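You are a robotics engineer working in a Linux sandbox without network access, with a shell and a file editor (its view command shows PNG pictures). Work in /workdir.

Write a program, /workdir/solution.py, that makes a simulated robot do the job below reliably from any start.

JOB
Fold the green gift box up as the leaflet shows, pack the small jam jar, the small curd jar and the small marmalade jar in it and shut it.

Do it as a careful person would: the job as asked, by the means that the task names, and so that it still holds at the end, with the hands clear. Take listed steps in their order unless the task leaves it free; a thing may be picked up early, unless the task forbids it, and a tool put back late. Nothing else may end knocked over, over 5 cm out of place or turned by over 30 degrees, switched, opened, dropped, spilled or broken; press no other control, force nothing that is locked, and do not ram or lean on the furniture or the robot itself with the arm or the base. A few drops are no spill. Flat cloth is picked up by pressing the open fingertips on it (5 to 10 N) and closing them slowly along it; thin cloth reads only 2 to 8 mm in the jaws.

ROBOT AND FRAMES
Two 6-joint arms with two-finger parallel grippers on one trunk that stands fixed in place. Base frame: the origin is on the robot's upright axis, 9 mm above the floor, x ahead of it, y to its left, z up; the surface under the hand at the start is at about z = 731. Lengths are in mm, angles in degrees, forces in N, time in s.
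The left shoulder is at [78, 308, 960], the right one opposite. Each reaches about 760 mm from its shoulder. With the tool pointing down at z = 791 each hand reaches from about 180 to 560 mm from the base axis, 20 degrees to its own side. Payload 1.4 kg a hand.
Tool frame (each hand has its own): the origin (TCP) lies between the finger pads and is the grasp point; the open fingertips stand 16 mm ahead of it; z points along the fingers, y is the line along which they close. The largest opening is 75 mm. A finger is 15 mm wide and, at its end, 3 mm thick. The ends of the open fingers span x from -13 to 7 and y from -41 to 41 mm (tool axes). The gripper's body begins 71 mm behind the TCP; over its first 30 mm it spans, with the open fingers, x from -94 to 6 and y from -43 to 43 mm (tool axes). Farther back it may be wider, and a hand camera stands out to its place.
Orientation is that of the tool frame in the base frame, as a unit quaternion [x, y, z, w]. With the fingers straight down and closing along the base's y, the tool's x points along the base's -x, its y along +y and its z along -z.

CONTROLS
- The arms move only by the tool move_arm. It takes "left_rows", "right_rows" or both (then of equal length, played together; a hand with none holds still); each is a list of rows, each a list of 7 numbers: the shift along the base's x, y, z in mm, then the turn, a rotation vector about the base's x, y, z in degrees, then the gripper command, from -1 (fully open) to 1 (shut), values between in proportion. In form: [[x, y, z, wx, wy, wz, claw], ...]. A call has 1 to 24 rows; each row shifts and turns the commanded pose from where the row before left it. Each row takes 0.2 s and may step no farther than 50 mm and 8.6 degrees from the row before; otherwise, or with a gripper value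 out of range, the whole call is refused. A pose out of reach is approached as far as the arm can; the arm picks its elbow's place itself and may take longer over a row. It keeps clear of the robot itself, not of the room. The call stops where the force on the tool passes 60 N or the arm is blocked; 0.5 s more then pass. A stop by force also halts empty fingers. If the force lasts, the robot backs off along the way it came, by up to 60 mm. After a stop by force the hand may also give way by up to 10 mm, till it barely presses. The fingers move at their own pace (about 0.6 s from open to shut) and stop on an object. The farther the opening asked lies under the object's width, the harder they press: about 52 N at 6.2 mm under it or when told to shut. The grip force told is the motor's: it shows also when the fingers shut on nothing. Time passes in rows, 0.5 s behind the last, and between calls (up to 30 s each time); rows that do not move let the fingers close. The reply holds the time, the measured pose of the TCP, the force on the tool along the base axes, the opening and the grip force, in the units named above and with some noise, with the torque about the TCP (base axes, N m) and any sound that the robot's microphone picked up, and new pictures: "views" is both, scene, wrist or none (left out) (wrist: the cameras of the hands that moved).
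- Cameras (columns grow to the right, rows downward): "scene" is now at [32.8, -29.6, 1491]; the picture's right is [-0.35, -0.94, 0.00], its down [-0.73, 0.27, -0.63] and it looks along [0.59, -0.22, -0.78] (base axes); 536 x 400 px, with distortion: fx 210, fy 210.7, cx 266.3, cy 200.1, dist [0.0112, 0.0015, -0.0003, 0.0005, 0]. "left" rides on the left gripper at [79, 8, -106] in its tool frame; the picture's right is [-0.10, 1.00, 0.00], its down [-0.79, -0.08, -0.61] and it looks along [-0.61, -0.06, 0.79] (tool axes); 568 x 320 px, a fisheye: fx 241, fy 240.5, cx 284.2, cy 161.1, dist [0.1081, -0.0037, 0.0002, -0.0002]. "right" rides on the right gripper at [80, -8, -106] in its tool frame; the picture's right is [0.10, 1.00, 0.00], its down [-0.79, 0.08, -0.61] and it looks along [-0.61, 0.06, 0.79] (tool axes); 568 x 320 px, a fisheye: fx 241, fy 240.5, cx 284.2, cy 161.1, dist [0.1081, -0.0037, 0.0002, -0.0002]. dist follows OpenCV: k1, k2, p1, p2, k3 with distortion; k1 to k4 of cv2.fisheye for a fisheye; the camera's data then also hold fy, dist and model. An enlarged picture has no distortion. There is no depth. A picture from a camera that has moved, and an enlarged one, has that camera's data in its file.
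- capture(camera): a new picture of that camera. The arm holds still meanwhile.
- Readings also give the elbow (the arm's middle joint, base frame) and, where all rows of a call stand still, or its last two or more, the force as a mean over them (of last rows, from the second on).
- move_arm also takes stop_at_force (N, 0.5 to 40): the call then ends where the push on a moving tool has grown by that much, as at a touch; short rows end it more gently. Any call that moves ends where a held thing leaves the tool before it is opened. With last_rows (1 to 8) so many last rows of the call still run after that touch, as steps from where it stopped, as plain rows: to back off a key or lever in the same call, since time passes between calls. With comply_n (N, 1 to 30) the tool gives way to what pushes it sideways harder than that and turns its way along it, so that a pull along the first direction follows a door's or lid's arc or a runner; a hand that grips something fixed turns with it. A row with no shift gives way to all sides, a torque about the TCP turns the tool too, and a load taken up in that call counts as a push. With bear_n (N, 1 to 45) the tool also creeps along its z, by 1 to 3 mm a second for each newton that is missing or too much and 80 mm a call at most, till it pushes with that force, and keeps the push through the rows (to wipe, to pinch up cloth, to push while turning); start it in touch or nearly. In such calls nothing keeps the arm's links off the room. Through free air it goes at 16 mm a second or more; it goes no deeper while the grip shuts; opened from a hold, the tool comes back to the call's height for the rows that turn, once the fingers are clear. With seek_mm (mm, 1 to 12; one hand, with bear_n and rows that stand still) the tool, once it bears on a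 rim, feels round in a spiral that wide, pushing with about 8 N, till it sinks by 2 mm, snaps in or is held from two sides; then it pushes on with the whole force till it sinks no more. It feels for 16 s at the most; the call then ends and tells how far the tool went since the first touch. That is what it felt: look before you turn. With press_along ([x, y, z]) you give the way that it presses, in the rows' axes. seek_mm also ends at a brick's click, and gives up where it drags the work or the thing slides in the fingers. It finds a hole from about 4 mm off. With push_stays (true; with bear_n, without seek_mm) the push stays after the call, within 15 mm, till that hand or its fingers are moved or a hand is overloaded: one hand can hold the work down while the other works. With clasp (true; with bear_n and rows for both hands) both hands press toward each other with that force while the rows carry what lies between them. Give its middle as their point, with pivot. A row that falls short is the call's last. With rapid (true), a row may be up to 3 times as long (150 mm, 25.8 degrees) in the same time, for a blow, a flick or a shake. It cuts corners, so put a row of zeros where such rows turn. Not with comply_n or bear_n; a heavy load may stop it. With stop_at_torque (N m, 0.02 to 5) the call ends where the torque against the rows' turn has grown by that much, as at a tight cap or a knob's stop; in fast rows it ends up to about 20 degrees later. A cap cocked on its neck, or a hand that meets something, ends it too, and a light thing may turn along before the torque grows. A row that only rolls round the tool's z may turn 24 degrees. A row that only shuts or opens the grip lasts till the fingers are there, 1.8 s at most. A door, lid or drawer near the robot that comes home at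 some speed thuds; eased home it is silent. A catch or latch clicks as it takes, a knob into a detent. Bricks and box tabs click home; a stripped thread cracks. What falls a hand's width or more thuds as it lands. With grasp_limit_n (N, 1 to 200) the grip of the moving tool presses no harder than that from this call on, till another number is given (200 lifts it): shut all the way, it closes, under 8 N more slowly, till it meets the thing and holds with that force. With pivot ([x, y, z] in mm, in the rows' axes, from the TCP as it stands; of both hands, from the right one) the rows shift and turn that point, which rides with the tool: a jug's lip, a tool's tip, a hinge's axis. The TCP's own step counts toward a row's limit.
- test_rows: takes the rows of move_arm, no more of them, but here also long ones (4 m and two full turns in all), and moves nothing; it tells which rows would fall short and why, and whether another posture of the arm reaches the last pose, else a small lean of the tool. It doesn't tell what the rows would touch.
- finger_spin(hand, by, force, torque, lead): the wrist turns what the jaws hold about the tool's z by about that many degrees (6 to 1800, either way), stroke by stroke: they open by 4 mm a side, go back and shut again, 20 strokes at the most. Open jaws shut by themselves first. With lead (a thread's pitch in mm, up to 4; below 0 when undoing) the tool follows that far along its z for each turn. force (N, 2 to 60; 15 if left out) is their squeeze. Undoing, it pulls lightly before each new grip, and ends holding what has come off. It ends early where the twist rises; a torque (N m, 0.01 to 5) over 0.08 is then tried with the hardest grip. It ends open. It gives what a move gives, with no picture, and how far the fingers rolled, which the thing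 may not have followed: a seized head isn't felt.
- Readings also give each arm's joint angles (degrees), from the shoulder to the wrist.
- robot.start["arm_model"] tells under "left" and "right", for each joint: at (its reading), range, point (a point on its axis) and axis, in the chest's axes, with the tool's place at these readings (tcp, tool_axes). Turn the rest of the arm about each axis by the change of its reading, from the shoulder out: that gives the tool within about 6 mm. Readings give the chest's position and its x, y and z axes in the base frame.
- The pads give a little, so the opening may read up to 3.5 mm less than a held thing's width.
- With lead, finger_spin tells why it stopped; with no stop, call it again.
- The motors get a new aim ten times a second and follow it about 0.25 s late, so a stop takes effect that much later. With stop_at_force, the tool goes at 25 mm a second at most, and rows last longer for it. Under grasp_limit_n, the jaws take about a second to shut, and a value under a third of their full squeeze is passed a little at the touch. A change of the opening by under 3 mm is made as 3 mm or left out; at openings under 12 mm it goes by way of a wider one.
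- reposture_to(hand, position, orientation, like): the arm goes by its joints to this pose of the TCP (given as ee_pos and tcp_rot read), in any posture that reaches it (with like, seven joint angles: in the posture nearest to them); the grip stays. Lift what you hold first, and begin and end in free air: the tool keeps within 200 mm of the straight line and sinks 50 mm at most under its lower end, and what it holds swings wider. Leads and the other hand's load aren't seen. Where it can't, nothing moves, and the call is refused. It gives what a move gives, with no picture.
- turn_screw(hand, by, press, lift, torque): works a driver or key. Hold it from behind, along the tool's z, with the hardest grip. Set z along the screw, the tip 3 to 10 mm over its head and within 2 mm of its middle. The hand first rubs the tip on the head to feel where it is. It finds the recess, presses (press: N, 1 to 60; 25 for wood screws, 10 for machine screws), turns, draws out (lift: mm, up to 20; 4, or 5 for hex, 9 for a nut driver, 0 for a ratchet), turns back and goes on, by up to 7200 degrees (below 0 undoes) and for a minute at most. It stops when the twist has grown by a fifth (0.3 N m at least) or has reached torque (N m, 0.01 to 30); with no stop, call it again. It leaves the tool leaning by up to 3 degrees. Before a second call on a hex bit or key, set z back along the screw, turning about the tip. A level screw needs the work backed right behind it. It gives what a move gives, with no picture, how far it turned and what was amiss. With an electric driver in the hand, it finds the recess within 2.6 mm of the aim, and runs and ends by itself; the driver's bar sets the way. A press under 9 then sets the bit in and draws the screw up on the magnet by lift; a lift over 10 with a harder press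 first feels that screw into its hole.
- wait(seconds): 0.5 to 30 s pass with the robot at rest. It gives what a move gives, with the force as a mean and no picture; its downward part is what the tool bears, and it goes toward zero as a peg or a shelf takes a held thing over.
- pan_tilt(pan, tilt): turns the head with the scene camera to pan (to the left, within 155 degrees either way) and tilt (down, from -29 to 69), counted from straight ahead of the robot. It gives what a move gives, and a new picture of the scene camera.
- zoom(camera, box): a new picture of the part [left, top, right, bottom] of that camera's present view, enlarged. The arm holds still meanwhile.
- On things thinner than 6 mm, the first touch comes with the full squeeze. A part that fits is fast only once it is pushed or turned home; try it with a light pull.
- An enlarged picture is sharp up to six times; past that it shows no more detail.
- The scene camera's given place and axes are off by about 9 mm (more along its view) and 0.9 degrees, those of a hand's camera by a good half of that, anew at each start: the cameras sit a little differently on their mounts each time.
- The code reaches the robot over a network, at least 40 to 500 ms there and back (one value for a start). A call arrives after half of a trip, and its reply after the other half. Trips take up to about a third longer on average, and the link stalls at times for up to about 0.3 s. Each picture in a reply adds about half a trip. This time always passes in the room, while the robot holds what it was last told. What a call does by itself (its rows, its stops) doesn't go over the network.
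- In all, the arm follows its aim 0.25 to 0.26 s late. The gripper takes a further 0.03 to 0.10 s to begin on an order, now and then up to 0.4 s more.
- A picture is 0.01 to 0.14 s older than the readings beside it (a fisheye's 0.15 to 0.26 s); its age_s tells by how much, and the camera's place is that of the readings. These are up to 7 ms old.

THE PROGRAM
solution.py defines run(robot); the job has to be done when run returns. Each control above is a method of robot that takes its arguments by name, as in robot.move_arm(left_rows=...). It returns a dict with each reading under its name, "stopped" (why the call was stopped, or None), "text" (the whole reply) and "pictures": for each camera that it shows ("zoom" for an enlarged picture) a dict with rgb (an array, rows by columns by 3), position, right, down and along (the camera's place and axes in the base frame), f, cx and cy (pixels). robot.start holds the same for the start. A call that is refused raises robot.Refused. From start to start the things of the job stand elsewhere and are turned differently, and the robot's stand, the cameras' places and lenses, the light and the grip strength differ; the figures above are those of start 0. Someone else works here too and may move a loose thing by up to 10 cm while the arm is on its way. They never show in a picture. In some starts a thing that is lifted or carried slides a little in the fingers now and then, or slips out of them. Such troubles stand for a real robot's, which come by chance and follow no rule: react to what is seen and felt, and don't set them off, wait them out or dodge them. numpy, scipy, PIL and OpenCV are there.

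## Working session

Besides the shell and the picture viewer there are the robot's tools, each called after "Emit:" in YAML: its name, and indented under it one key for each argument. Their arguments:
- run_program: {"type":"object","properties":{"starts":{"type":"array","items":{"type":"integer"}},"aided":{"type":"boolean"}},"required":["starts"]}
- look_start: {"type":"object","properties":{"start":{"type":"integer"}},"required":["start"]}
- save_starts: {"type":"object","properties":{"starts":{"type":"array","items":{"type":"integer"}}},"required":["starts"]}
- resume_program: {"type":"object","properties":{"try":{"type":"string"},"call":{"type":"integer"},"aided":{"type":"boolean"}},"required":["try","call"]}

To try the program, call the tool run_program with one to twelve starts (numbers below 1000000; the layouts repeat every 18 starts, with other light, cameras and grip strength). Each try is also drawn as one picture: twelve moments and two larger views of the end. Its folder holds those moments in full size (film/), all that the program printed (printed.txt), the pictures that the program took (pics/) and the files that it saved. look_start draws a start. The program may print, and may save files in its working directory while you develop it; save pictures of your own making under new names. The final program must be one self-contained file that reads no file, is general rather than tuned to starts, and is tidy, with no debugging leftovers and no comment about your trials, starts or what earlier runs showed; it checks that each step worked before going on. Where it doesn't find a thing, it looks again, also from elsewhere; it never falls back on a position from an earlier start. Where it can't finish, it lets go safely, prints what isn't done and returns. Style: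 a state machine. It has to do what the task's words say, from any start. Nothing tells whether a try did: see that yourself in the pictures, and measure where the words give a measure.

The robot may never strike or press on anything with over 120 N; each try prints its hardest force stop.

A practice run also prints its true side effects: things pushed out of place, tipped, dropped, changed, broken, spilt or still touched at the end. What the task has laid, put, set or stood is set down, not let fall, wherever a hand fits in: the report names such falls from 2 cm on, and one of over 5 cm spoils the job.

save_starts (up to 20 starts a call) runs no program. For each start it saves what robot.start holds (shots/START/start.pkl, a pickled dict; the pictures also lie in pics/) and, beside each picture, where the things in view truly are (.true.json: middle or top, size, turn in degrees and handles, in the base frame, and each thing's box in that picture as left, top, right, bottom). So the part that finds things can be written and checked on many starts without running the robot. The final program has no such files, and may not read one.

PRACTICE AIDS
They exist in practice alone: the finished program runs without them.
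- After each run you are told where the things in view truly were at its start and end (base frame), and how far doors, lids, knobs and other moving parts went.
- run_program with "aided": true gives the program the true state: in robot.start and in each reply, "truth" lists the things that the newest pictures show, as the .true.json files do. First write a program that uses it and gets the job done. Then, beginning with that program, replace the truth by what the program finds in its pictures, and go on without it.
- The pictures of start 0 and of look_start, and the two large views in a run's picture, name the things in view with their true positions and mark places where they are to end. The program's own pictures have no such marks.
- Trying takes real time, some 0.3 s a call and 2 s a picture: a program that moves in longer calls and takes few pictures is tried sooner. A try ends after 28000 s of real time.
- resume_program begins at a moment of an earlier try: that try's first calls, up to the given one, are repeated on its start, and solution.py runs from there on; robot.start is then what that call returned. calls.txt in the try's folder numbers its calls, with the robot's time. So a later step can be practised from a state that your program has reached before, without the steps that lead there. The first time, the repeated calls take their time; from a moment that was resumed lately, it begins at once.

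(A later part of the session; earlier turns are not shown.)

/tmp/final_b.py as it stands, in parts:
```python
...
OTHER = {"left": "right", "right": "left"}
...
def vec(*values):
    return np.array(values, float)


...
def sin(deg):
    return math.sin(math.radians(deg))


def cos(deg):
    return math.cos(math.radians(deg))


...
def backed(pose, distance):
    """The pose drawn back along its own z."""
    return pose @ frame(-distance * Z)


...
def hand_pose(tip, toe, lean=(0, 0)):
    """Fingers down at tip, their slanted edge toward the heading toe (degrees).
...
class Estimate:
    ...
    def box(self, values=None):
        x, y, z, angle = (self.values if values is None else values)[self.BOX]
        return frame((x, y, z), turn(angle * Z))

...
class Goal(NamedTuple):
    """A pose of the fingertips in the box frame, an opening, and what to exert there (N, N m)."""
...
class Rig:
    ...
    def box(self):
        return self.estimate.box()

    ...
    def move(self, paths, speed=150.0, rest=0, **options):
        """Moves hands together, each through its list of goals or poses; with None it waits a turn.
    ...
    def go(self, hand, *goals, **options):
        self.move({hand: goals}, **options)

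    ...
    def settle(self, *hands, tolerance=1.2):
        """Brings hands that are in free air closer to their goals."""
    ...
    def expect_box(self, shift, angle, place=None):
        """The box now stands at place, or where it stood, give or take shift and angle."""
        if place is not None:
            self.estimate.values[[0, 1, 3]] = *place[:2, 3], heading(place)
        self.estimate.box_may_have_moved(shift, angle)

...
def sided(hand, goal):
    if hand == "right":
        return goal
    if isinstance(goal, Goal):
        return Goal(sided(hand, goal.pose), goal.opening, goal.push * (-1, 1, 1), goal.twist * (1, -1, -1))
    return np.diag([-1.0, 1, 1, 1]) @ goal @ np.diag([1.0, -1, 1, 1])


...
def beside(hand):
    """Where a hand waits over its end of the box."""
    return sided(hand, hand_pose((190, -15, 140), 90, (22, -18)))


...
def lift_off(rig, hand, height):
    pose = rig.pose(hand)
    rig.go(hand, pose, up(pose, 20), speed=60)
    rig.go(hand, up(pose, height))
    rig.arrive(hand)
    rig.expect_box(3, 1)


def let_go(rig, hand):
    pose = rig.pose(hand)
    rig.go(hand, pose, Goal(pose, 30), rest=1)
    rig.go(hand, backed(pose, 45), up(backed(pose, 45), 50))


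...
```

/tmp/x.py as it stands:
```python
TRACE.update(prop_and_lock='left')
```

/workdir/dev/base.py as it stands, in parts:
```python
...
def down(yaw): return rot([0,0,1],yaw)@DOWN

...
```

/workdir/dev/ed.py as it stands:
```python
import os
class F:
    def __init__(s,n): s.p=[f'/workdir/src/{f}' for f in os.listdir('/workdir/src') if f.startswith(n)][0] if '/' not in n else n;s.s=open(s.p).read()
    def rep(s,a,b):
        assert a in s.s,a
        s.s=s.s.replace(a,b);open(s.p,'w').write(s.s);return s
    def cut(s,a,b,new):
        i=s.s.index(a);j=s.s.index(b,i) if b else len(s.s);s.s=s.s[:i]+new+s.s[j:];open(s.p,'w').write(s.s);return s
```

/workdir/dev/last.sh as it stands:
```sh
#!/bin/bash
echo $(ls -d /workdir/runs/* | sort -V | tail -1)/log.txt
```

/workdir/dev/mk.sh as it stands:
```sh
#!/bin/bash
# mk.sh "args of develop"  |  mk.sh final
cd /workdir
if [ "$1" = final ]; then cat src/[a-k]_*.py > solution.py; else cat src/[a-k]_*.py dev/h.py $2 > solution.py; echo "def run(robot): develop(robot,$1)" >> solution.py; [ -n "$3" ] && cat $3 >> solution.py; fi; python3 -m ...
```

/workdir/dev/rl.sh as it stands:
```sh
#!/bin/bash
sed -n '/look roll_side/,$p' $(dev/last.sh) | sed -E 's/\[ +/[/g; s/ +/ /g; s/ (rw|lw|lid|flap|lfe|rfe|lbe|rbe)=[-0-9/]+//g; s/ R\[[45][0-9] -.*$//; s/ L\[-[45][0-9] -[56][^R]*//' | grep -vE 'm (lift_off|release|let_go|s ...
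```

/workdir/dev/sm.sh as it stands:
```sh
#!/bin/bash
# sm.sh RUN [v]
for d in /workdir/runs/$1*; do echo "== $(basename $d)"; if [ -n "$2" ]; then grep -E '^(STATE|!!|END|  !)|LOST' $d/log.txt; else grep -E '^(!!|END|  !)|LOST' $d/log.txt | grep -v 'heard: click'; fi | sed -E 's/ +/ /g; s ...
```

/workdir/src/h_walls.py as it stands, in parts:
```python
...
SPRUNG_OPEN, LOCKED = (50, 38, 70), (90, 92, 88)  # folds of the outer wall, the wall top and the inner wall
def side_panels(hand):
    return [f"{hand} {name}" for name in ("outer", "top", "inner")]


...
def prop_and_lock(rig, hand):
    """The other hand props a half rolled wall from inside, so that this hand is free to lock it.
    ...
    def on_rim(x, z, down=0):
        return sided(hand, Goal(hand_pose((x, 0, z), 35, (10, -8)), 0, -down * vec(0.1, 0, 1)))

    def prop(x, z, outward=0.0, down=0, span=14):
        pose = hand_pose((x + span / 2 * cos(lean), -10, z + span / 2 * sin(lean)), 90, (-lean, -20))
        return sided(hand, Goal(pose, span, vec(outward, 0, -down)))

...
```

Emit:
resume_program:
  try: "170_start59"
  call: 407
  aided: true

```text
start 59: the program ran to its end; ended at 751 s after 44 calls; force stops 0; side effects: none; picture: runs/178_start59/film.png
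truly, at the start (base frame, mm): green gift box middle [425.0, 128.0, 737.0], turned 39.0 degrees; small jam jar middle [357.0, 434.0, 755.0], turned 6.0 degrees; green gift box inside top [422.0, 131.0, 738.0], turned 39.0 degrees; small curd jar middle [539.0, 411.0, 755.0], turned 66.0 degrees; small marmalade jar middle [448.0, -106.0, 755.0], turned -112.0 degrees; green gift box left inner wall middle [274.0, 7.0, 737.0], turned to -0.0 degrees (shut 90.0, open 0.0); green gift box left wall top middle [300.0, 28.0, 737.0], turned to -0.0 degrees (shut 90.0, open 0.0); green gift box left outer wall middle [327.0, 50.0, 737.0], turned to -0.0 degrees (shut 90.0, open 0.0); green gift box left front ear middle [388.0, -6.0, 737.0], turned to -0.0 degrees (shut 90.0, open 0.0); green gift box lid middle [321.0, 256.0, 737.0], turned to -0.0 degrees (shut 90.0, open 0.0); green gift box right lid wing middle [403.0, 322.0, 737.0], turned to 0.0 degrees (shut 90.0, open 0.0); green gift box tuck flap middle [273.0, 317.0, 737.0], turned to -0.0 degrees (shut 90.0, open 0.0); green gift box left back ear middle [286.0, 121.0, 737.0], turned to 0.0 degrees (shut 90.0, open 0.0); green gift box back wall middle [372.0, 193.0, 737.0], turned to -0.0 degrees (shut 90.0, open 0.0); green gift box right back ear middle [461.0, 262.0, 737.0], turned to 0.0 degrees (shut 90.0, open 0.0); green gift box left lid wing middle [240.0, 190.0, 737.0], turned to 0.0 degrees (shut 90.0, open 0.0)
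truly, at the end (base frame, mm): green gift box middle [399.0, 3.0, 737.0], turned -89.0 degrees; small jam jar middle [357.0, 434.0, 755.0], turned 6.0 degrees; green gift box inside top [403.0, 3.0, 738.0], turned -89.0 degrees; small curd jar middle [539.0, 411.0, 755.0], turned 66.0 degrees; small marmalade jar middle [626.0, -274.0, 755.0], turned -137.0 degrees; green gift box left inner wall middle [396.0, 105.0, 800.0], turned to 71.8 degrees (shut 90.0, open 0.0); green gift box left lid wing middle [496.0, 111.0, 832.0], turned to -1.3 degrees (shut 90.0, open 0.0); green gift box left wall top middle [395.0, 135.0, 790.0], turned to 42.8 degrees (shut 90.0, open 0.0); green gift box lid middle [498.0, 6.0, 832.0], turned to -38.9 degrees (shut 90.0, open 0.0); green gift box left front ear middle [365.0, 92.0, 769.0], turned to 89.2 degrees (shut 90.0, open 0.0); green gift box left back ear middle [431.0, 98.0, 770.0], turned to 79.6 degrees (shut 90.0, open 0.0); green gift box left outer wall middle [396.0, 116.0, 762.0], turned to 51.9 degrees (shut 90.0, open 0.0); green gift box tuck flap middle [553.0, 7.0, 886.0], turned to 7.7 degrees (shut 90.0, open 0.0); green gift box front wall middle [344.0, 2.0, 768.0], turned to 84.5 degrees (shut 90.0, open 0.0); green gift box back wall middle [456.0, 5.0, 768.0], turned to 80.6 degrees (shut 90.0, open 0.0); green gift box right inner wall middle [404.0, -179.0, 784.0], turned to 1.1 degrees (shut 90.0, open 0.0)
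truly, parts that move: green gift box left inner wall turns from 90 (shut) to 0 (open) degrees: -0 at the start, -0 to 121.7 on the way, 71.8 at the end; green gift box left wall top turns from 90 (shut) to 0 (open) degrees: -0 at the start, -0 to 76.9 on the way, 42.8 at the end; green gift box left outer wall turns from 90 (shut) to 0 (open) degrees: -0 at the start, -0 to 90.4 on the way, 51.9 at the end; green gift box left front ear turns from 90 (shut) to 0 (open) degrees: -0 at the start, -0 to 90.3 on the way, 89.2 at the end; green gift box lid turns from 90 (shut) to 0 (open) degrees: -0 at the start, -40.8 to -0 on the way, -38.9 at the end; green gift box right lid wing turns from 90 (shut) to 0 (open) degrees: 0 at the start, 0 to 0 on the way, 0 at the end; green gift box tuck flap turns from 90 (shut) to 0 (open) degrees: -0 at the start, -0 to 7.7 on the way, 7.7 at the end; green gift box left back ear turns from 90 (shut) to 0 (open) degrees: 0 at the start, 0 to 104.9 on the way, 79.6 at the end
Trying to roll the left side wall in: the left outer panel stands at 55 degrees.
```

```bash
cd /workdir && dev/rl.sh | head -36; dev/sm.sh 178 v
```

```text
 416 look roll_side l #1 114/145 err[2.2 3.8] -0.7 front=88/88 back=79/79 lo=53/51 lt=38/38 li=65/64
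 417 m roll_side L[-81 -15 44] lag[4 13 15] F[-1 0 0] w51.5
 ! 418 stopped in row 4 (left hand): the held thing left the tool; the commanded pose is now the measured one
 419 m roll_side L[-82 -9 53] lag[-1 11 -3] F[4 3 -8] w26.9
 422 m prop_and_lock R[-17 -11 50] lag[0 1 1] F[-1 0 0] w14.3
 > 423 box 402 -7 -86 lt=33 li=107 lo=88 front=85 back=79
 425 m prop_and_lock R[-75 -16 -1] lag[-3 6 10] F[-2 -1 -19] w13.2
 > 426 box 402 1 -86 lt=49 li=121 lo=90 front=84 back=79
 427 m prop_and_lock L[-114 -25 85] lag[0 1 2] F[-2 -1 3] w45.4 R[-76 -16 3] lag[-5 6 10] F[-3 0 -19] w24.4
 > 428 box 402 1 -86 li=122 lo=90 lt=53 front=85 back=79
 429 m prop_and_lock L[-89 1 78] lag[1 -1 -1] F[1 0 -2] w0.0
 > 430 box 402 1 -86 lt=54 li=121 lo=90 front=85 back=79
 431 m prop_and_lock L[-91 -1 65] lag[3 1 1] F[4 0 -24] w0.0
 > 432 box 402 1 -86 lt=62 li=114 lo=90 front=85 back=79
 433 m prop_and_lock L[-85 -1 76] lag[0 1 1] F[1 0 -1] w0.0
 > 434 box 403 1 -86 lt=60 li=116 lo=90 front=84 back=79
 435 m prop_and_lock L[-86 -1 60] lag[1 1 6] F[2 0 -21] w0.0
 > 436 box 403 1 -86 lt=63 li=113 lo=90 front=84 back=79
 438 m prop_and_lock R[186 -13 143] lag[4 -2 -3] F[1 -1 2] w14.8
 > 439 box 403 1 -86 lt=77 li=83 lo=89 front=84 back=80
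 442 m lock_side L[-86 0 74] lag[1 0 0] F[1 0 -2] w0.0
 443 look require_rolled l #3 97/123 err[-3.2 2.4] -0.4 lo=55/52 lt=40/43 li=71/72
!! Trying to roll the left side wall in: the left outer panel stands at 55 degrees.
END 451 State.RECOVER box 399 3 -89 li=72 lt=43 lo=52 front=84 back=81 cpu 14
== 178_start59
STATE 407 LEFT_ROLL box 408 -6 -86 lt=39 li=64 ro=27 rfe=89 lo=51 lfe=89
 ! 418 stopped in row 4 (left hand): the held thing left the tool; the commanded pose is now the measured one
!! roll the left side wall in: the left outer panel stands at 55 degrees.
END 451 State.RECOVER box 399 3 -89 li=72 lt=43 lid=-39 lfe=89 lbe=80 lo=52 flap=8 front=84 back=81 cpu 14
```

```bash
cd /workdir && python3 - <<'E'
import sys
sys.path.insert(0,'dev')
from ed import F
F('h_').cut('    def prop(x, z','    lift_off(rig, hand, 60)\n    rig.folds.update(zip(side_panels(hand), LOCKED))\n    rig.expect_box(8, 4)','''    def prop(x, z, outward=0.0, down=0, span=28):
        pose = hand_pose((x + span / 2 * cos(lean), -12, z + span / 2 * sin(lean)), 90, (-lean, -20))
        return sided(hand, Goal(pose, span, vec(outward, 0, -down)))

    let_go(rig, other)
    way_in = [prop(-36, 110), prop(0, 46)]
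    rig.go(other, *way_in, speed=100)
    rig.go(other, prop(20, 22), prop(42, 10, 1), prop(60, 4, 2.5, 1), prop(60, 4, 2, 22), speed=40, rest=1)
    pose = rig.pose(hand)
    rig.go(hand, pose, Goal(pose, 45), backed(pose, 55), speed=100)
    for x, span in ((88, 38), (86, 42)):
        rig.go(hand, on_rim(x, 100), on_rim(x, 77), speed=100)
        rig.settle(hand, tolerance=2)
        rig.move({hand: [on_rim(x, 66, 2), on_rim(x, 66, 22)], other: [None, prop(60, 4, 2, 22, span)]}, speed=30, rest=2)
    rig.go(other, prop(45, 8), *way_in[::-1], beside(other), speed=100)
''')
F('h_').rep("OTHER[hand], 44","OTHER[hand], 42")
E
sed -n '/^def prop_and_lock/,/^def roll_side/p' src/h_walls.py; dev/mk.sh "resume=('170_start59',407),until='PACK',most=1" /tmp/x.py
```

```text
def prop_and_lock(rig, hand):
    """The other hand props a half rolled wall from inside, so that this hand is free to lock it.

    The prop stands on one finger and spreads the other against the inner wall, which doesn't shove the box.
    """
    other, lean = OTHER[hand], 42

    def on_rim(x, z, down=0):
        return sided(hand, Goal(hand_pose((x, 0, z), 35, (10, -8)), 0, -down * vec(0.1, 0, 1)))

    def prop(x, z, outward=0.0, down=0, span=28):
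        pose = hand_pose((x + span / 2 * cos(lean), -12, z + span / 2 * sin(lean)), 90, (-lean, -20))
        return sided(hand, Goal(pose, span, vec(outward, 0, -down)))

    let_go(rig, other)
    way_in = [prop(-36, 110), prop(0, 46)]
    rig.go(other, *way_in, speed=100)
    rig.go(other, prop(20, 22), prop(42, 10, 1), prop(60, 4, 2.5, 1), prop(60, 4, 2, 22), speed=40, rest=1)
    pose = rig.pose(hand)
    rig.go(hand, pose, Goal(pose, 45), backed(pose, 55), speed=100)
    for x, span in ((88, 38), (86, 42)):
        rig.go(hand, on_rim(x, 100), on_rim(x, 77), speed=100)
        rig.settle(hand, tolerance=2)
        rig.move({hand: [on_rim(x, 66, 2), on_rim(x, 66, 22)], other: [None, prop(60, 4, 2, 22, span)]}, speed=30, rest=2)
    rig.go(other, prop(45, 8), *way_in[::-1], beside(other), speed=100)
    lift_off(rig, hand, 60)
    rig.folds.update(zip(side_panels(hand), LOCKED))
    rig.expect_box(8, 4)


def roll_side(rig, hand):
```

Emit:
resume_program:
  try: "170_start59"
  call: 407
  aided: true

```text
start 59: the program ran to its end; ended at 832 s after 70 calls; force stops 0; side effects: none; picture: runs/179_start59/film.png
truly, at the start (base frame, mm): green gift box middle [425.0, 128.0, 737.0], turned 39.0 degrees; small jam jar middle [357.0, 434.0, 755.0], turned 6.0 degrees; green gift box inside top [422.0, 131.0, 738.0], turned 39.0 degrees; small curd jar middle [539.0, 411.0, 755.0], turned 66.0 degrees; small marmalade jar middle [448.0, -106.0, 755.0], turned -112.0 degrees; green gift box left inner wall middle [274.0, 7.0, 737.0], turned to -0.0 degrees (shut 90.0, open 0.0); green gift box left wall top middle [300.0, 28.0, 737.0], turned to -0.0 degrees (shut 90.0, open 0.0); green gift box left outer wall middle [327.0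, 50.0, 737.0], turned to -0.0 degrees (shut 90.0, open 0.0); green gift box left front ear middle [388.0, -6.0, 737.0], turned to -0.0 degrees (shut 90.0, open 0.0); green gift box lid middle [321.0, 256.0, 737.0], turned to -0.0 degrees (shut 90.0, open 0.0); green gift box right lid wing middle [403.0, 322.0, 737.0], turned to 0.0 degrees (shut 90.0, open 0.0); green gift box tuck flap middle [273.0, 317.0, 737.0], turned to -0.0 degrees (shut 90.0, open 0.0); green gift box left back ear middle [286.0, 121.0, 737.0], turned to 0.0 degrees (shut 90.0, open 0.0); green gift box back wall middle [372.0, 193.0, 737.0], turned to -0.0 degrees (shut 90.0, open 0.0); green gift box right back ear middle [461.0, 262.0, 737.0], turned to 0.0 degrees (shut 90.0, open 0.0); green gift box left lid wing middle [240.0, 190.0, 737.0], turned to 0.0 degrees (shut 90.0, open 0.0)
truly, at the end (base frame, mm): green gift box middle [400.0, 1.0, 737.0], turned -87.0 degrees; small jam jar middle [357.0, 434.0, 755.0], turned 6.0 degrees; green gift box inside top [404.0, 1.0, 738.0], turned -87.0 degrees; small marmalade jar middle [626.0, -274.0, 755.0], turned -137.0 degrees; green gift box right wall top middle [405.0, -89.0, 800.0], turned to 92.3 degrees (shut 90.0, open 0.0); green gift box right lid wing middle [488.0, -100.0, 840.0], turned to 0.0 degrees (shut 90.0, open 0.0); green gift box right inner wall middle [405.0, -86.0, 769.0], turned to 87.0 degrees (shut 90.0, open 0.0); green gift box right outer wall middle [405.0, -93.0, 769.0], turned to 89.6 degrees (shut 90.0, open 0.0); green gift box right front ear middle [376.0, -91.0, 767.0], turned to 89.4 degrees (shut 90.0, open 0.0); green gift box right back ear middle [434.0, -88.0, 767.0], turned to 89.4 degrees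 (shut 90.0, open 0.0); green gift box lid middle [482.0, 5.0, 840.0], turned to -35.8 degrees (shut 90.0, open 0.0); green gift box left wall top middle [395.0, 91.0, 800.0], turned to 90.9 degrees (shut 90.0, open 0.0); green gift box front wall middle [348.0, -2.0, 768.0], turned to 89.2 degrees (shut 90.0, open 0.0); green gift box left lid wing middle [477.0, 110.0, 839.0], turned to -1.3 degrees (shut 90.0, open 0.0); green gift box back wall middle [452.0, 4.0, 768.0], turned to 89.1 degrees (shut 90.0, open 0.0); green gift box left outer wall middle [395.0, 94.0, 769.0], turned to 89.6 degrees (shut 90.0, open 0.0)
truly, parts that move: green gift box left inner wall turns from 90 (shut) to 0 (open) degrees: -0 at the start, -0 to 119.7 on the way, 88.5 at the end; green gift box left wall top turns from 90 (shut) to 0 (open) degrees: -0 at the start, -0 to 92.1 on the way, 90.9 at the end; green gift box left outer wall turns from 90 (shut) to 0 (open) degrees: -0 at the start, -0 to 90.4 on the way, 89.6 at the end; green gift box left front ear turns from 90 (shut) to 0 (open) degrees: -0 at the start, -0 to 90.4 on the way, 89.4 at the end; green gift box lid turns from 90 (shut) to 0 (open) degrees: -0 at the start, -35.8 to -0 on the way, -35.8 at the end; green gift box right lid wing turns from 90 (shut) to 0 (open) degrees: 0 at the start, 0 to 0 on the way, 0 at the end; green gift box tuck flap turns from 90 (shut) to 0 (open) degrees: -0 at the start, -0 to -0 on the way, -0 at the end; green gift box left back ear turns from 90 (shut) to 0 (open) degrees: 0 at the start, 0 to 108.6 on the way, 89.4 at the end
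```

```bash
cd /workdir && dev/rl.sh | head -30; dev/sm.sh 179 v
```

```text
 416 look roll_side l #1 116/146 err[2.8 3.9] -0.7 front=88/87 back=79/80 lo=52/51 lt=38/39 li=66/64
 417 m roll_side L[-81 -15 44] lag[3 13 15] F[-1 0 0] w51.5
 ! 418 stopped in row 4 (left hand): the held thing left the tool; the commanded pose is now the measured one
 419 m roll_side L[-82 -9 53] lag[-1 11 -4] F[4 3 -9] w26.9
 422 m prop_and_lock R[-11 -10 55] lag[0 -2 0] F[-1 0 0] w27.4
 > 423 box 402 -7 -86 lt=35 li=104 lo=87 front=85 back=80
 425 m prop_and_lock R[-66 -20 4] lag[-4 8 10] F[-3 0 -20] w26.3
 > 426 box 402 0 -87 lt=47 li=120 lo=90 front=84 back=80
 427 m prop_and_lock L[-113 -23 89] lag[-1 0 1] F[-2 -1 2] w45.1
 > 428 box 402 0 -87 li=120 lo=90 lt=47 front=84 back=80
 429 m prop_and_lock L[-87 0 77] lag[-1 0 0] F[1 0 -1] w0.0
 > 430 box 402 0 -87 lt=47 li=120 lo=90 front=84 back=80
 431 m prop_and_lock L[-89 -1 65] lag[1 1 1] F[3 0 -23] w0.0 R[-71 -21 7] lag[-3 9 10] F[-2 0 -19] w35.8
 > 432 box 402 0 -87 lt=68 li=108 lo=90 front=84 back=80
 433 m prop_and_lock L[-87 2 77] lag[1 -2 0] F[1 0 -2] w0.0
 > 434 box 402 0 -87 lt=65 li=111 lo=90 front=84 back=81
 435 m prop_and_lock L[-90 -1 64] lag[4 1 2] F[3 0 -23] w0.0 R[-72 -21 8] lag[-3 9 10] F[-2 0 -19] w39.8
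 > 436 box 402 0 -87 lt=72 li=108 lo=90 front=84 back=81
 ! 437 heard: click
 437 m prop_and_lock R[186 -10 141] lag[4 -5 -1] F[2 -2 3] w26.9
 > 438 box 402 0 -87 lt=87 li=92 lo=90 front=88 back=83
 441 m lock_side L[-87 -1 73] lag[2 1 1] F[1 0 -2] w0.0
 442 look require_rolled l #3 84/100 err[-0.9 3.1] -0.6 lo=91/90 lt=92/88 li=88/91
 443 m lock_side L[-89 -3 68] lag[4 3 6] F[0 0 2] w0.0
 444 m lock_side L[-86 2 73] lag[1 -2 1] F[0 0 2] w0.0
 445 m lock_side L[-84 0 74] lag[-1 0 0] F[0 0 2] w0.0
 446 m lock_side L[-83 -1 74] lag[-2 1 0] F[-1 0 2] w0.0
 447 m lock_side L[-88 -3 63] lag[3 3 3] F[1 0 -16] w0.0
 450 look require_rolled l #5 95/109 err[-0.8 3.3] -1.1 lo=90/90 lt=92/91 li=88/88
STATE 450 RIGHT_ROLL box 402 0 -87 lt=91 li=88 lo=90 front=88
== 179_start59
STATE 407 LEFT_ROLL box 408 -6 -86 lt=39 li=64 ro=27 rfe=89 lo=51 lfe=89
 ! 418 stopped in row 4 (left hand): the held thing left the tool; the commanded pose is now the measured one
 ! 437 heard: click
STATE 450 RIGHT_ROLL box 402 0 -87 lt=91 li=88 lo=90 lfe=89 lbe=89 lid=-36 front=88
 ! 474 heard: click
STATE 477 PACK box 400 1 -87 rt=92 ri=87 ro=90 rfe=89 rbe=89 lid=-36 lt=91 front=89 back=89 jam[357, 434, 755] cur[539, 411, 755] mar[626, -274, 755]
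END 477 State.PACK box 400 1 -87 rt=92 ri=87 ro=90 rfe=89 rbe=89 lid=-36 lt=91 front=89 back=89 cpu 48
```

```bash
cd /workdir && cp src/h_walls.py /tmp/h_179.py && python3 - <<'E'
import sys
sys.path.insert(0,'dev')
from ed import F
F('h_').cut('def prop_and_lock','def roll_side','''def prop_and_lock(rig, hand):
    """The other hand props a half rolled wall from inside, so that this hand is free to press on its rim.

    The prop stands on one finger and spreads the other against the inner wall, which doesn't shove the box.
    As it eases off, the tab passes over the slot and drops in.
    """
    other, lean = OTHER[hand], 42

    def on_rim(z, down=0):
        return sided(hand, Goal(hand_pose((87, 0, z), 35, (10, -8)), 0, -down * vec(0.1, 0, 1)))

    def prop(x, z, outward=0.0, down=0, span=28):
        pose = hand_pose((x + span / 2 * cos(lean), -12, z + span / 2 * sin(lean)), 90, (-lean, -20))
        return sided(hand, Goal(pose, span, vec(outward, 0, -down)))

    let_go(rig, other)
    way_in = [prop(-36, 110), prop(0, 46)]
    rig.go(other, *way_in, speed=100)
    rig.go(other, prop(20, 22), prop(42, 10, 1), prop(60, 4, 2.5, 1), prop(60, 4, 2, 22), speed=40, rest=1)
    pose = rig.pose(hand)
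    rig.go(hand, pose, Goal(pose, 45), backed(pose, 55), on_rim(100), on_rim(77), speed=100)
    rig.settle(hand, tolerance=2)
    rig.go(hand, on_rim(66, 2), on_rim(66, 22), speed=30)
    rig.go(other, prop(60, 4, 2, 22, 44), rest=2)
    rig.go(other, prop(56, 4, 0, 8, 36), prop(45, 8), speed=25)
    rig.go(other, *way_in[::-1], beside(other), speed=100)
    lift_off(rig, hand, 60)
    rig.folds.update(zip(side_panels(hand), LOCKED))
    rig.expect_box(8, 4)


''')
F('h_').rep('''whose ear may press it down.
    """
    other, sprung''','''whose ear may press it down.
    The fingers draw the tab down by friction; a wall that has sprung open is too smooth for that, and is propped.
    """
    other, sprung''')
E
dev/mk.sh "resume=('170_start59',407),until='RIGHT_ROLL',most=1" /tmp/x.py
```

```text
(no output)
```

Emit:
resume_program:
  try: "170_start59"
  call: 407
  aided: true

```text
start 59: the program ran to its end; ended at 751 s after 42 calls; force stops 0; side effects: none; picture: runs/180_start59/film.png
truly, at the start (base frame, mm): green gift box middle [425.0, 128.0, 737.0], turned 39.0 degrees; small jam jar middle [357.0, 434.0, 755.0], turned 6.0 degrees; green gift box inside top [422.0, 131.0, 738.0], turned 39.0 degrees; small curd jar middle [539.0, 411.0, 755.0], turned 66.0 degrees; small marmalade jar middle [448.0, -106.0, 755.0], turned -112.0 degrees; green gift box left inner wall middle [274.0, 7.0, 737.0], turned to -0.0 degrees (shut 90.0, open 0.0); green gift box left wall top middle [300.0, 28.0, 737.0], turned to -0.0 degrees (shut 90.0, open 0.0); green gift box left outer wall middle [327.0, 50.0, 737.0], turned to -0.0 degrees (shut 90.0, open 0.0); green gift box left front ear middle [388.0, -6.0, 737.0], turned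 to -0.0 degrees (shut 90.0, open 0.0); green gift box lid middle [321.0, 256.0, 737.0], turned to -0.0 degrees (shut 90.0, open 0.0); green gift box right lid wing middle [403.0, 322.0, 737.0], turned to 0.0 degrees (shut 90.0, open 0.0); green gift box tuck flap middle [273.0, 317.0, 737.0], turned to -0.0 degrees (shut 90.0, open 0.0); green gift box left back ear middle [286.0, 121.0, 737.0], turned to 0.0 degrees (shut 90.0, open 0.0); green gift box back wall middle [372.0, 193.0, 737.0], turned to -0.0 degrees (shut 90.0, open 0.0); green gift box right back ear middle [461.0, 262.0, 737.0], turned to 0.0 degrees (shut 90.0, open 0.0); green gift box left lid wing middle [240.0, 190.0, 737.0], turned to 0.0 degrees (shut 90.0, open 0.0)
truly, at the end (base frame, mm): green gift box middle [401.0, -1.0, 737.0], turned -87.0 degrees; small jam jar middle [357.0, 434.0, 755.0], turned 6.0 degrees; green gift box inside top [405.0, -1.0, 738.0], turned -87.0 degrees; small curd jar middle [539.0, 411.0, 755.0], turned 66.0 degrees; small marmalade jar middle [626.0, -274.0, 755.0], turned -137.0 degrees; green gift box left inner wall middle [396.0, 101.0, 800.0], turned to 70.8 degrees (shut 90.0, open 0.0); green gift box left lid wing middle [493.0, 109.0, 834.0], turned to -1.3 degrees (shut 90.0, open 0.0); green gift box left wall top middle [394.0, 131.0, 790.0], turned to 44.3 degrees (shut 90.0, open 0.0); green gift box lid middle [498.0, 4.0, 834.0], turned to -35.9 degrees (shut 90.0, open 0.0); green gift box left front ear middle [365.0, 88.0, 769.0], turned to 89.2 degrees (shut 90.0, open 0.0); green gift box left back ear middle [431.0, 95.0, 770.0], turned to 79.6 degrees (shut 90.0, open 0.0); green gift box tuck flap middle [550.0, 7.0, 892.0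], turned to 7.7 degrees (shut 90.0, open 0.0); green gift box left outer wall middle [395.0, 112.0, 762.0], turned to 51.5 degrees (shut 90.0, open 0.0); green gift box front wall middle [347.0, -4.0, 768.0], turned to 84.5 degrees (shut 90.0, open 0.0); green gift box back wall middle [458.0, 2.0, 768.0], turned to 80.8 degrees (shut 90.0, open 0.0); green gift box right inner wall middle [411.0, -183.0, 784.0], turned to 1.1 degrees (shut 90.0, open 0.0)
truly, parts that move: green gift box left inner wall turns from 90 (shut) to 0 (open) degrees: -0 at the start, -0 to 120.3 on the way, 70.8 at the end; green gift box left wall top turns from 90 (shut) to 0 (open) degrees: -0 at the start, -0 to 76.2 on the way, 44.3 at the end; green gift box left outer wall turns from 90 (shut) to 0 (open) degrees: -0 at the start, -0 to 90.1 on the way, 51.5 at the end; green gift box left front ear turns from 90 (shut) to 0 (open) degrees: -0 at the start, -0 to 89.7 on the way, 89.2 at the end; green gift box lid turns from 90 (shut) to 0 (open) degrees: -0 at the start, -35.9 to -0 on the way, -35.9 at the end; green gift box right lid wing turns from 90 (shut) to 0 (open) degrees: 0 at the start, 0 to 0 on the way, 0 at the end; green gift box tuck flap turns from 90 (shut) to 0 (open) degrees: -0 at the start, -0 to 7.7 on the way, 7.7 at the end; green gift box left back ear turns from 90 (shut) to 0 (open) degrees: 0 at the start, 0 to 91.6 on the way, 79.6 at the end
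Trying to roll the left side wall in: the left outer panel stands at 53 degrees.
```

```bash
cd /workdir && dev/rl.sh | head -24
```

```text
 416 look roll_side l #1 118/150 err[3.2 3.6] -0.8 front=88/88 back=79/80 lo=52/51 lt=38/39 li=66/64
 417 m roll_side L[-81 -15 43] lag[4 12 15] F[-1 0 0] w51.5
 ! 418 stopped in row 4 (left hand): the held thing left the tool; the commanded pose is now the measured one
 419 m roll_side L[-85 -7 46] lag[2 9 3] F[2 1 -4] w26.6
 422 m prop_and_lock R[-11 -10 56] lag[1 -2 -1] F[-1 0 0] w27.4
 > 423 box 401 -6 -86 lt=36 li=104 lo=87 front=85 back=79
 425 m prop_and_lock R[-66 -20 4] lag[-5 8 9] F[-4 0 -20] w28.3
 > 426 box 401 -1 -87 lt=46 li=120 lo=90 front=84 back=79
 427 m prop_and_lock L[-86 1 77] lag[-1 -1 0] F[1 0 -2] w0.0
 > 428 box 401 -1 -87 lt=46 li=120 lo=90 front=84 back=79
 429 m prop_and_lock L[-88 1 63] lag[1 -1 3] F[3 0 -22] w0.0
 > 430 box 401 -1 -87 lt=73 li=94 lo=90 front=84 back=80
 431 m prop_and_lock R[-66 -20 8] lag[-10 8 10] F[-5 0 -22] w42.8
 > 432 box 401 -1 -87 lt=75 li=97 lo=89 front=84 back=80
 434 m prop_and_lock R[-59 -12 16] lag[4 0 1] F[4 -2 5] w28.6
 > 435 box 401 -1 -87 lt=76 li=95 lo=89 front=84 back=81
 436 m prop_and_lock R[186 -14 141] lag[4 -1 -1] F[1 -1 2] w28.6
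 > 437 box 401 -1 -87 lt=76 li=95 lo=89 front=84 back=81
 440 m lock_side L[-85 0 73] lag[0 0 1] F[0 0 -1] w0.0
 441 look require_rolled l #3 105/129 err[-1.9 2.2] -0.8 lo=53/52 lt=41/44 li=72/71
!! Trying to roll the left side wall in: the left outer panel stands at 53 degrees.
END 449 State.RECOVER box 401 -1 -87 li=71 lt=44 lo=52 front=84 back=81 cpu 16
```

```bash
cd /workdir && python3 - <<'E'
import sys
sys.path.insert(0,'dev')
from ed import F
F('h_').rep('''    rig.go(hand, on_rim(66, 2), on_rim(66, 22), speed=30)
    rig.go(other, prop(60, 4, 2, 22, 44), rest=2)
''','''    for span in (34, 38, 42):
        rig.move({hand: [on_rim(72), on_rim(66, 22)], other: [prop(60, 4, 2, 22, span + more) for more in (0, 4)]},
                 speed=30, rest=2)
''')
E
dev/mk.sh "resume=('170_start59',407),until='RIGHT_ROLL',most=1" /tmp/x.py
```

```text
(no output)
```

Emit:
resume_program:
  try: "170_start59"
  call: 407
  aided: true

```text
start 59: the program ran to its end; ended at 766 s after 46 calls; force stops 0; side effects: none; picture: runs/181_start59/film.png
truly, at the start (base frame, mm): green gift box middle [425.0, 128.0, 737.0], turned 39.0 degrees; small jam jar middle [357.0, 434.0, 755.0], turned 6.0 degrees; green gift box inside top [422.0, 131.0, 738.0], turned 39.0 degrees; small curd jar middle [539.0, 411.0, 755.0], turned 66.0 degrees; small marmalade jar middle [448.0, -106.0, 755.0], turned -112.0 degrees; green gift box left inner wall middle [274.0, 7.0, 737.0], turned to -0.0 degrees (shut 90.0, open 0.0); green gift box left wall top middle [300.0, 28.0, 737.0], turned to -0.0 degrees (shut 90.0, open 0.0); green gift box left outer wall middle [327.0, 50.0, 737.0], turned to -0.0 degrees (shut 90.0, open 0.0); green gift box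 left front ear middle [388.0, -6.0, 737.0], turned to -0.0 degrees (shut 90.0, open 0.0); green gift box lid middle [321.0, 256.0, 737.0], turned to -0.0 degrees (shut 90.0, open 0.0); green gift box right lid wing middle [403.0, 322.0, 737.0], turned to 0.0 degrees (shut 90.0, open 0.0); green gift box tuck flap middle [273.0, 317.0, 737.0], turned to -0.0 degrees (shut 90.0, open 0.0); green gift box left back ear middle [286.0, 121.0, 737.0], turned to 0.0 degrees (shut 90.0, open 0.0); green gift box back wall middle [372.0, 193.0, 737.0], turned to -0.0 degrees (shut 90.0, open 0.0); green gift box right back ear middle [461.0, 262.0, 737.0], turned to 0.0 degrees (shut 90.0, open 0.0); green gift box left lid wing middle [240.0, 190.0, 737.0], turned to 0.0 degrees (shut 90.0, open 0.0)
truly, at the end (base frame, mm): green gift box middle [399.0, 0.0, 737.0], turned -87.0 degrees; small jam jar middle [357.0, 434.0, 755.0], turned 6.0 degrees; green gift box inside top [403.0, 0.0, 738.0], turned -87.0 degrees; small curd jar middle [539.0, 411.0, 755.0], turned 66.0 degrees; small marmalade jar middle [626.0, -274.0, 755.0], turned -137.0 degrees; green gift box left inner wall middle [394.0, 103.0, 802.0], turned to 71.0 degrees (shut 90.0, open 0.0); green gift box left lid wing middle [493.0, 110.0, 832.0], turned to -1.3 degrees (shut 90.0, open 0.0); green gift box left wall top middle [393.0, 132.0, 790.0], turned to 39.9 degrees (shut 90.0, open 0.0); green gift box lid middle [497.0, 5.0, 832.0], turned to -39.2 degrees (shut 90.0, open 0.0); green gift box left front ear middle [363.0, 89.0, 769.0], turned to 89.2 degrees (shut 90.0, open 0.0); green gift box left back ear middle [429.0, 96.0, 770.0], turned to 79.6 degrees (shut 90.0, open 0.0); green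 gift box left outer wall middle [394.0, 113.0, 762.0], turned to 51.6 degrees (shut 90.0, open 0.0); green gift box tuck flap middle [552.0, 7.0, 887.0], turned to 7.7 degrees (shut 90.0, open 0.0); green gift box front wall middle [345.0, -2.0, 768.0], turned to 84.5 degrees (shut 90.0, open 0.0); green gift box back wall middle [455.0, 3.0, 768.0], turned to 81.2 degrees (shut 90.0, open 0.0); green gift box right inner wall middle [408.0, -182.0, 784.0], turned to 1.1 degrees (shut 90.0, open 0.0)
truly, parts that move: green gift box left inner wall turns from 90 (shut) to 0 (open) degrees: -0 at the start, -0 to 119.2 on the way, 71 at the end; green gift box left wall top turns from 90 (shut) to 0 (open) degrees: -0 at the start, -0 to 70.2 on the way, 39.9 at the end; green gift box left outer wall turns from 90 (shut) to 0 (open) degrees: -0 at the start, -0 to 90.1 on the way, 51.6 at the end; green gift box left front ear turns from 90 (shut) to 0 (open) degrees: -0 at the start, -0 to 89.6 on the way, 89.2 at the end; green gift box lid turns from 90 (shut) to 0 (open) degrees: -0 at the start, -39.4 to -0 on the way, -39.2 at the end; green gift box right lid wing turns from 90 (shut) to 0 (open) degrees: 0 at the start, 0 to 0 on the way, 0 at the end; green gift box tuck flap turns from 90 (shut) to 0 (open) degrees: -0 at the start, -0 to 7.7 on the way, 7.7 at the end; green gift box left back ear turns from 90 (shut) to 0 (open) degrees: 0 at the start, 0 to 89.6 on the way, 79.6 at the end
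Trying to roll the left side wall in: the left outer panel stands at 53 degrees.
```

```bash
cd /workdir && dev/rl.sh | head -26
```

```text
 416 look roll_side l #1 112/147 err[5.2 4.4] -0.8 front=87/88 back=79/80 lo=53/51 lt=38/38 li=66/64
 417 m roll_side L[-81 -14 43] lag[4 12 15] F[-1 0 0] w51.0
 ! 418 stopped in row 4 (left hand): the held thing left the tool; the commanded pose is now the measured one
 419 m roll_side L[-84 -5 47] lag[1 7 3] F[1 1 -4] w28.0
 422 m prop_and_lock R[-11 -11 55] lag[0 -1 0] F[-1 0 0] w27.4
 > 423 box 399 -7 -86 lt=37 li=99 lo=87 front=85 back=79
 425 m prop_and_lock R[-66 -21 3] lag[-4 9 10] F[-3 0 -20] w26.3
 > 426 box 399 0 -87 lt=45 li=119 lo=90 front=84 back=80
 427 m prop_and_lock L[-86 0 77] lag[-1 0 0] F[0 0 -1] w0.0
 > 428 box 399 0 -87 lt=45 li=119 lo=90 front=84 back=80
 429 m prop_and_lock L[-89 -2 63] lag[2 2 3] F[3 0 -23] w0.0 R[-71 -22 7] lag[-3 10 10] F[-2 0 -19] w36.4
 > 430 box 399 0 -87 lt=70 li=105 lo=90 front=84 back=80
 432 m prop_and_lock L[-90 -4 64] lag[3 4 2] F[3 0 -23] w0.0 R[-72 -22 8] lag[-4 10 10] F[-2 0 -19] w40.9
 > 433 box 399 0 -87 lt=70 li=108 lo=90 front=84 back=80
 435 m prop_and_lock L[-88 -2 60] lag[1 2 6] F[2 0 -20] w0.0 R[-72 -22 9] lag[-5 10 11] F[-2 0 -19] w42.8
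 > 436 box 399 0 -87 lt=70 li=110 lo=90 front=84 back=81
 438 m prop_and_lock R[-58 -11 19] lag[3 -1 -1] F[2 -2 3] w28.6
 > 439 box 399 0 -87 lt=70 li=108 lo=90 front=84 back=81
 440 m prop_and_lock R[188 -12 142] lag[2 -3 -2] F[0 -1 1] w28.6
 > 441 box 399 0 -87 lt=70 li=108 lo=90 front=84 back=81
 444 m lock_side L[-87 1 73] lag[2 -1 1] F[0 0 -2] w0.0
 445 look require_rolled l #3 94/115 err[-2.2 2.9] -1.2 lo=53/52 lt=40/41 li=71/74
!! Trying to roll the left side wall in: the left outer panel stands at 53 degrees.
END 453 State.RECOVER box 399 0 -87 li=71 lt=40 lo=52 front=84 back=81 cpu 15
```

```bash
cd /workdir && ls && ls -la /tmp/final_b.py /tmp/h_179.py /tmp/h_old.py && diff /tmp/h_old.py /tmp/h_179.py; diff /tmp/h_179.py src/h_walls.py; cmp /tmp/final_b.py runs/172_start135/solution.py && echo same
```

```text
__pycache__
dev
old
pics
runs
shots
solution.py
src
start0
view
-rw-r--r-- 1 agent agent 114337 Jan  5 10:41 /tmp/final_b.py
-rw-r--r-- 1 agent agent  22407 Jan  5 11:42 /tmp/h_179.py
-rw-r--r-- 1 agent agent  20897 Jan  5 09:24 /tmp/h_old.py
365a366,395
> def prop_and_lock(rig, hand):
>     """The other hand props a half rolled wall from inside, so that this hand is free to lock it.
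> 
>     The prop stands on one finger and spreads the other against the inner wall, which doesn't shove the box.
>     """
>     other, lean = OTHER[hand], 42
> 
>     def on_rim(x, z, down=0):
>         return sided(hand, Goal(hand_pose((x, 0, z), 35, (10, -8)), 0, -down * vec(0.1, 0, 1)))
> 
>     def prop(x, z, outward=0.0, down=0, span=28):
>         pose = hand_pose((x + span / 2 * cos(lean), -12, z + span / 2 * sin(lean)), 90, (-lean, -20))
>         return sided(hand, Goal(pose, span, vec(outward, 0, -down)))
> 
>     let_go(rig, other)
>     way_in = [prop(-36, 110), prop(0, 46)]
>     rig.go(other, *way_in, speed=100)
>     rig.go(other, prop(20, 22), prop(42, 10, 1), prop(60, 4, 2.5, 1), prop(60, 4, 2, 22), speed=40, rest=1)
>     pose = rig.pose(hand)
>     rig.go(hand, pose, Goal(pose, 45), backed(pose, 55), speed=100)
>     for x, span in ((88, 38), (86, 42)):
>         rig.go(hand, on_rim(x, 100), on_rim(x, 77), speed=100)
>         rig.settle(hand, tolerance=2)
>         rig.move({hand: [on_rim(x, 66, 2), on_rim(x, 66, 22)], other: [None, prop(60, 4, 2, 22, span)]}, speed=30, rest=2)
>     rig.go(other, prop(45, 8), *way_in[::-1], beside(other), speed=100)
>     lift_off(rig, hand, 60)
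>     rig.folds.update(zip(side_panels(hand), LOCKED))
>     rig.expect_box(8, 4)
> 
> 
371c401
<     other = OTHER[hand]
---
>     other, sprung = OTHER[hand], rig.folds[f"{hand} inner"] > 40
392c422,426
<     rig.folds.update(zip(side_panels(hand), (90, 65, max(13, rig.folds[f"{hand} inner"] - 10))))
---
>     if sprung:
>         work([(95, 42, 32, 28, (-1.5, -4))], speed=60, rest=1)
>         prop_and_lock(rig, hand)
>         return
>     rig.folds.update(zip(side_panels(hand), (90, 65, 13)))
367c367
<     """The other hand props a half rolled wall from inside, so that this hand is free to lock it.
---
>     """The other hand props a half rolled wall from inside, so that this hand is free to press on its rim.
369a370
>     As it eases off, the tab passes over the slot and drops in.
373,374c374,375
<     def on_rim(x, z, down=0):
<         return sided(hand, Goal(hand_pose((x, 0, z), 35, (10, -8)), 0, -down * vec(0.1, 0, 1)))
---
>     def on_rim(z, down=0):
>         return sided(hand, Goal(hand_pose((87, 0, z), 35, (10, -8)), 0, -down * vec(0.1, 0, 1)))
385,390c386,392
<     rig.go(hand, pose, Goal(pose, 45), backed(pose, 55), speed=100)
<     for x, span in ((88, 38), (86, 42)):
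<         rig.go(hand, on_rim(x, 100), on_rim(x, 77), speed=100)
<         rig.settle(hand, tolerance=2)
<         rig.move({hand: [on_rim(x, 66, 2), on_rim(x, 66, 22)], other: [None, prop(60, 4, 2, 22, span)]}, speed=30, rest=2)
<     rig.go(other, prop(45, 8), *way_in[::-1], beside(other), speed=100)
---
>     rig.go(hand, pose, Goal(pose, 45), backed(pose, 55), on_rim(100), on_rim(77), speed=100)
>     rig.settle(hand, tolerance=2)
>     for span in (34, 38, 42):
>         rig.move({hand: [on_rim(72), on_rim(66, 22)], other: [prop(60, 4, 2, 22, span + more) for more in (0, 4)]},
>                  speed=30, rest=2)
>     rig.go(other, prop(56, 4, 0, 8, 36), prop(45, 8), speed=25)
>     rig.go(other, *way_in[::-1], beside(other), speed=100)
399a402
>     The fingers draw the tab down by friction; a wall that has sprung open is too smooth for that, and is propped.
same
```

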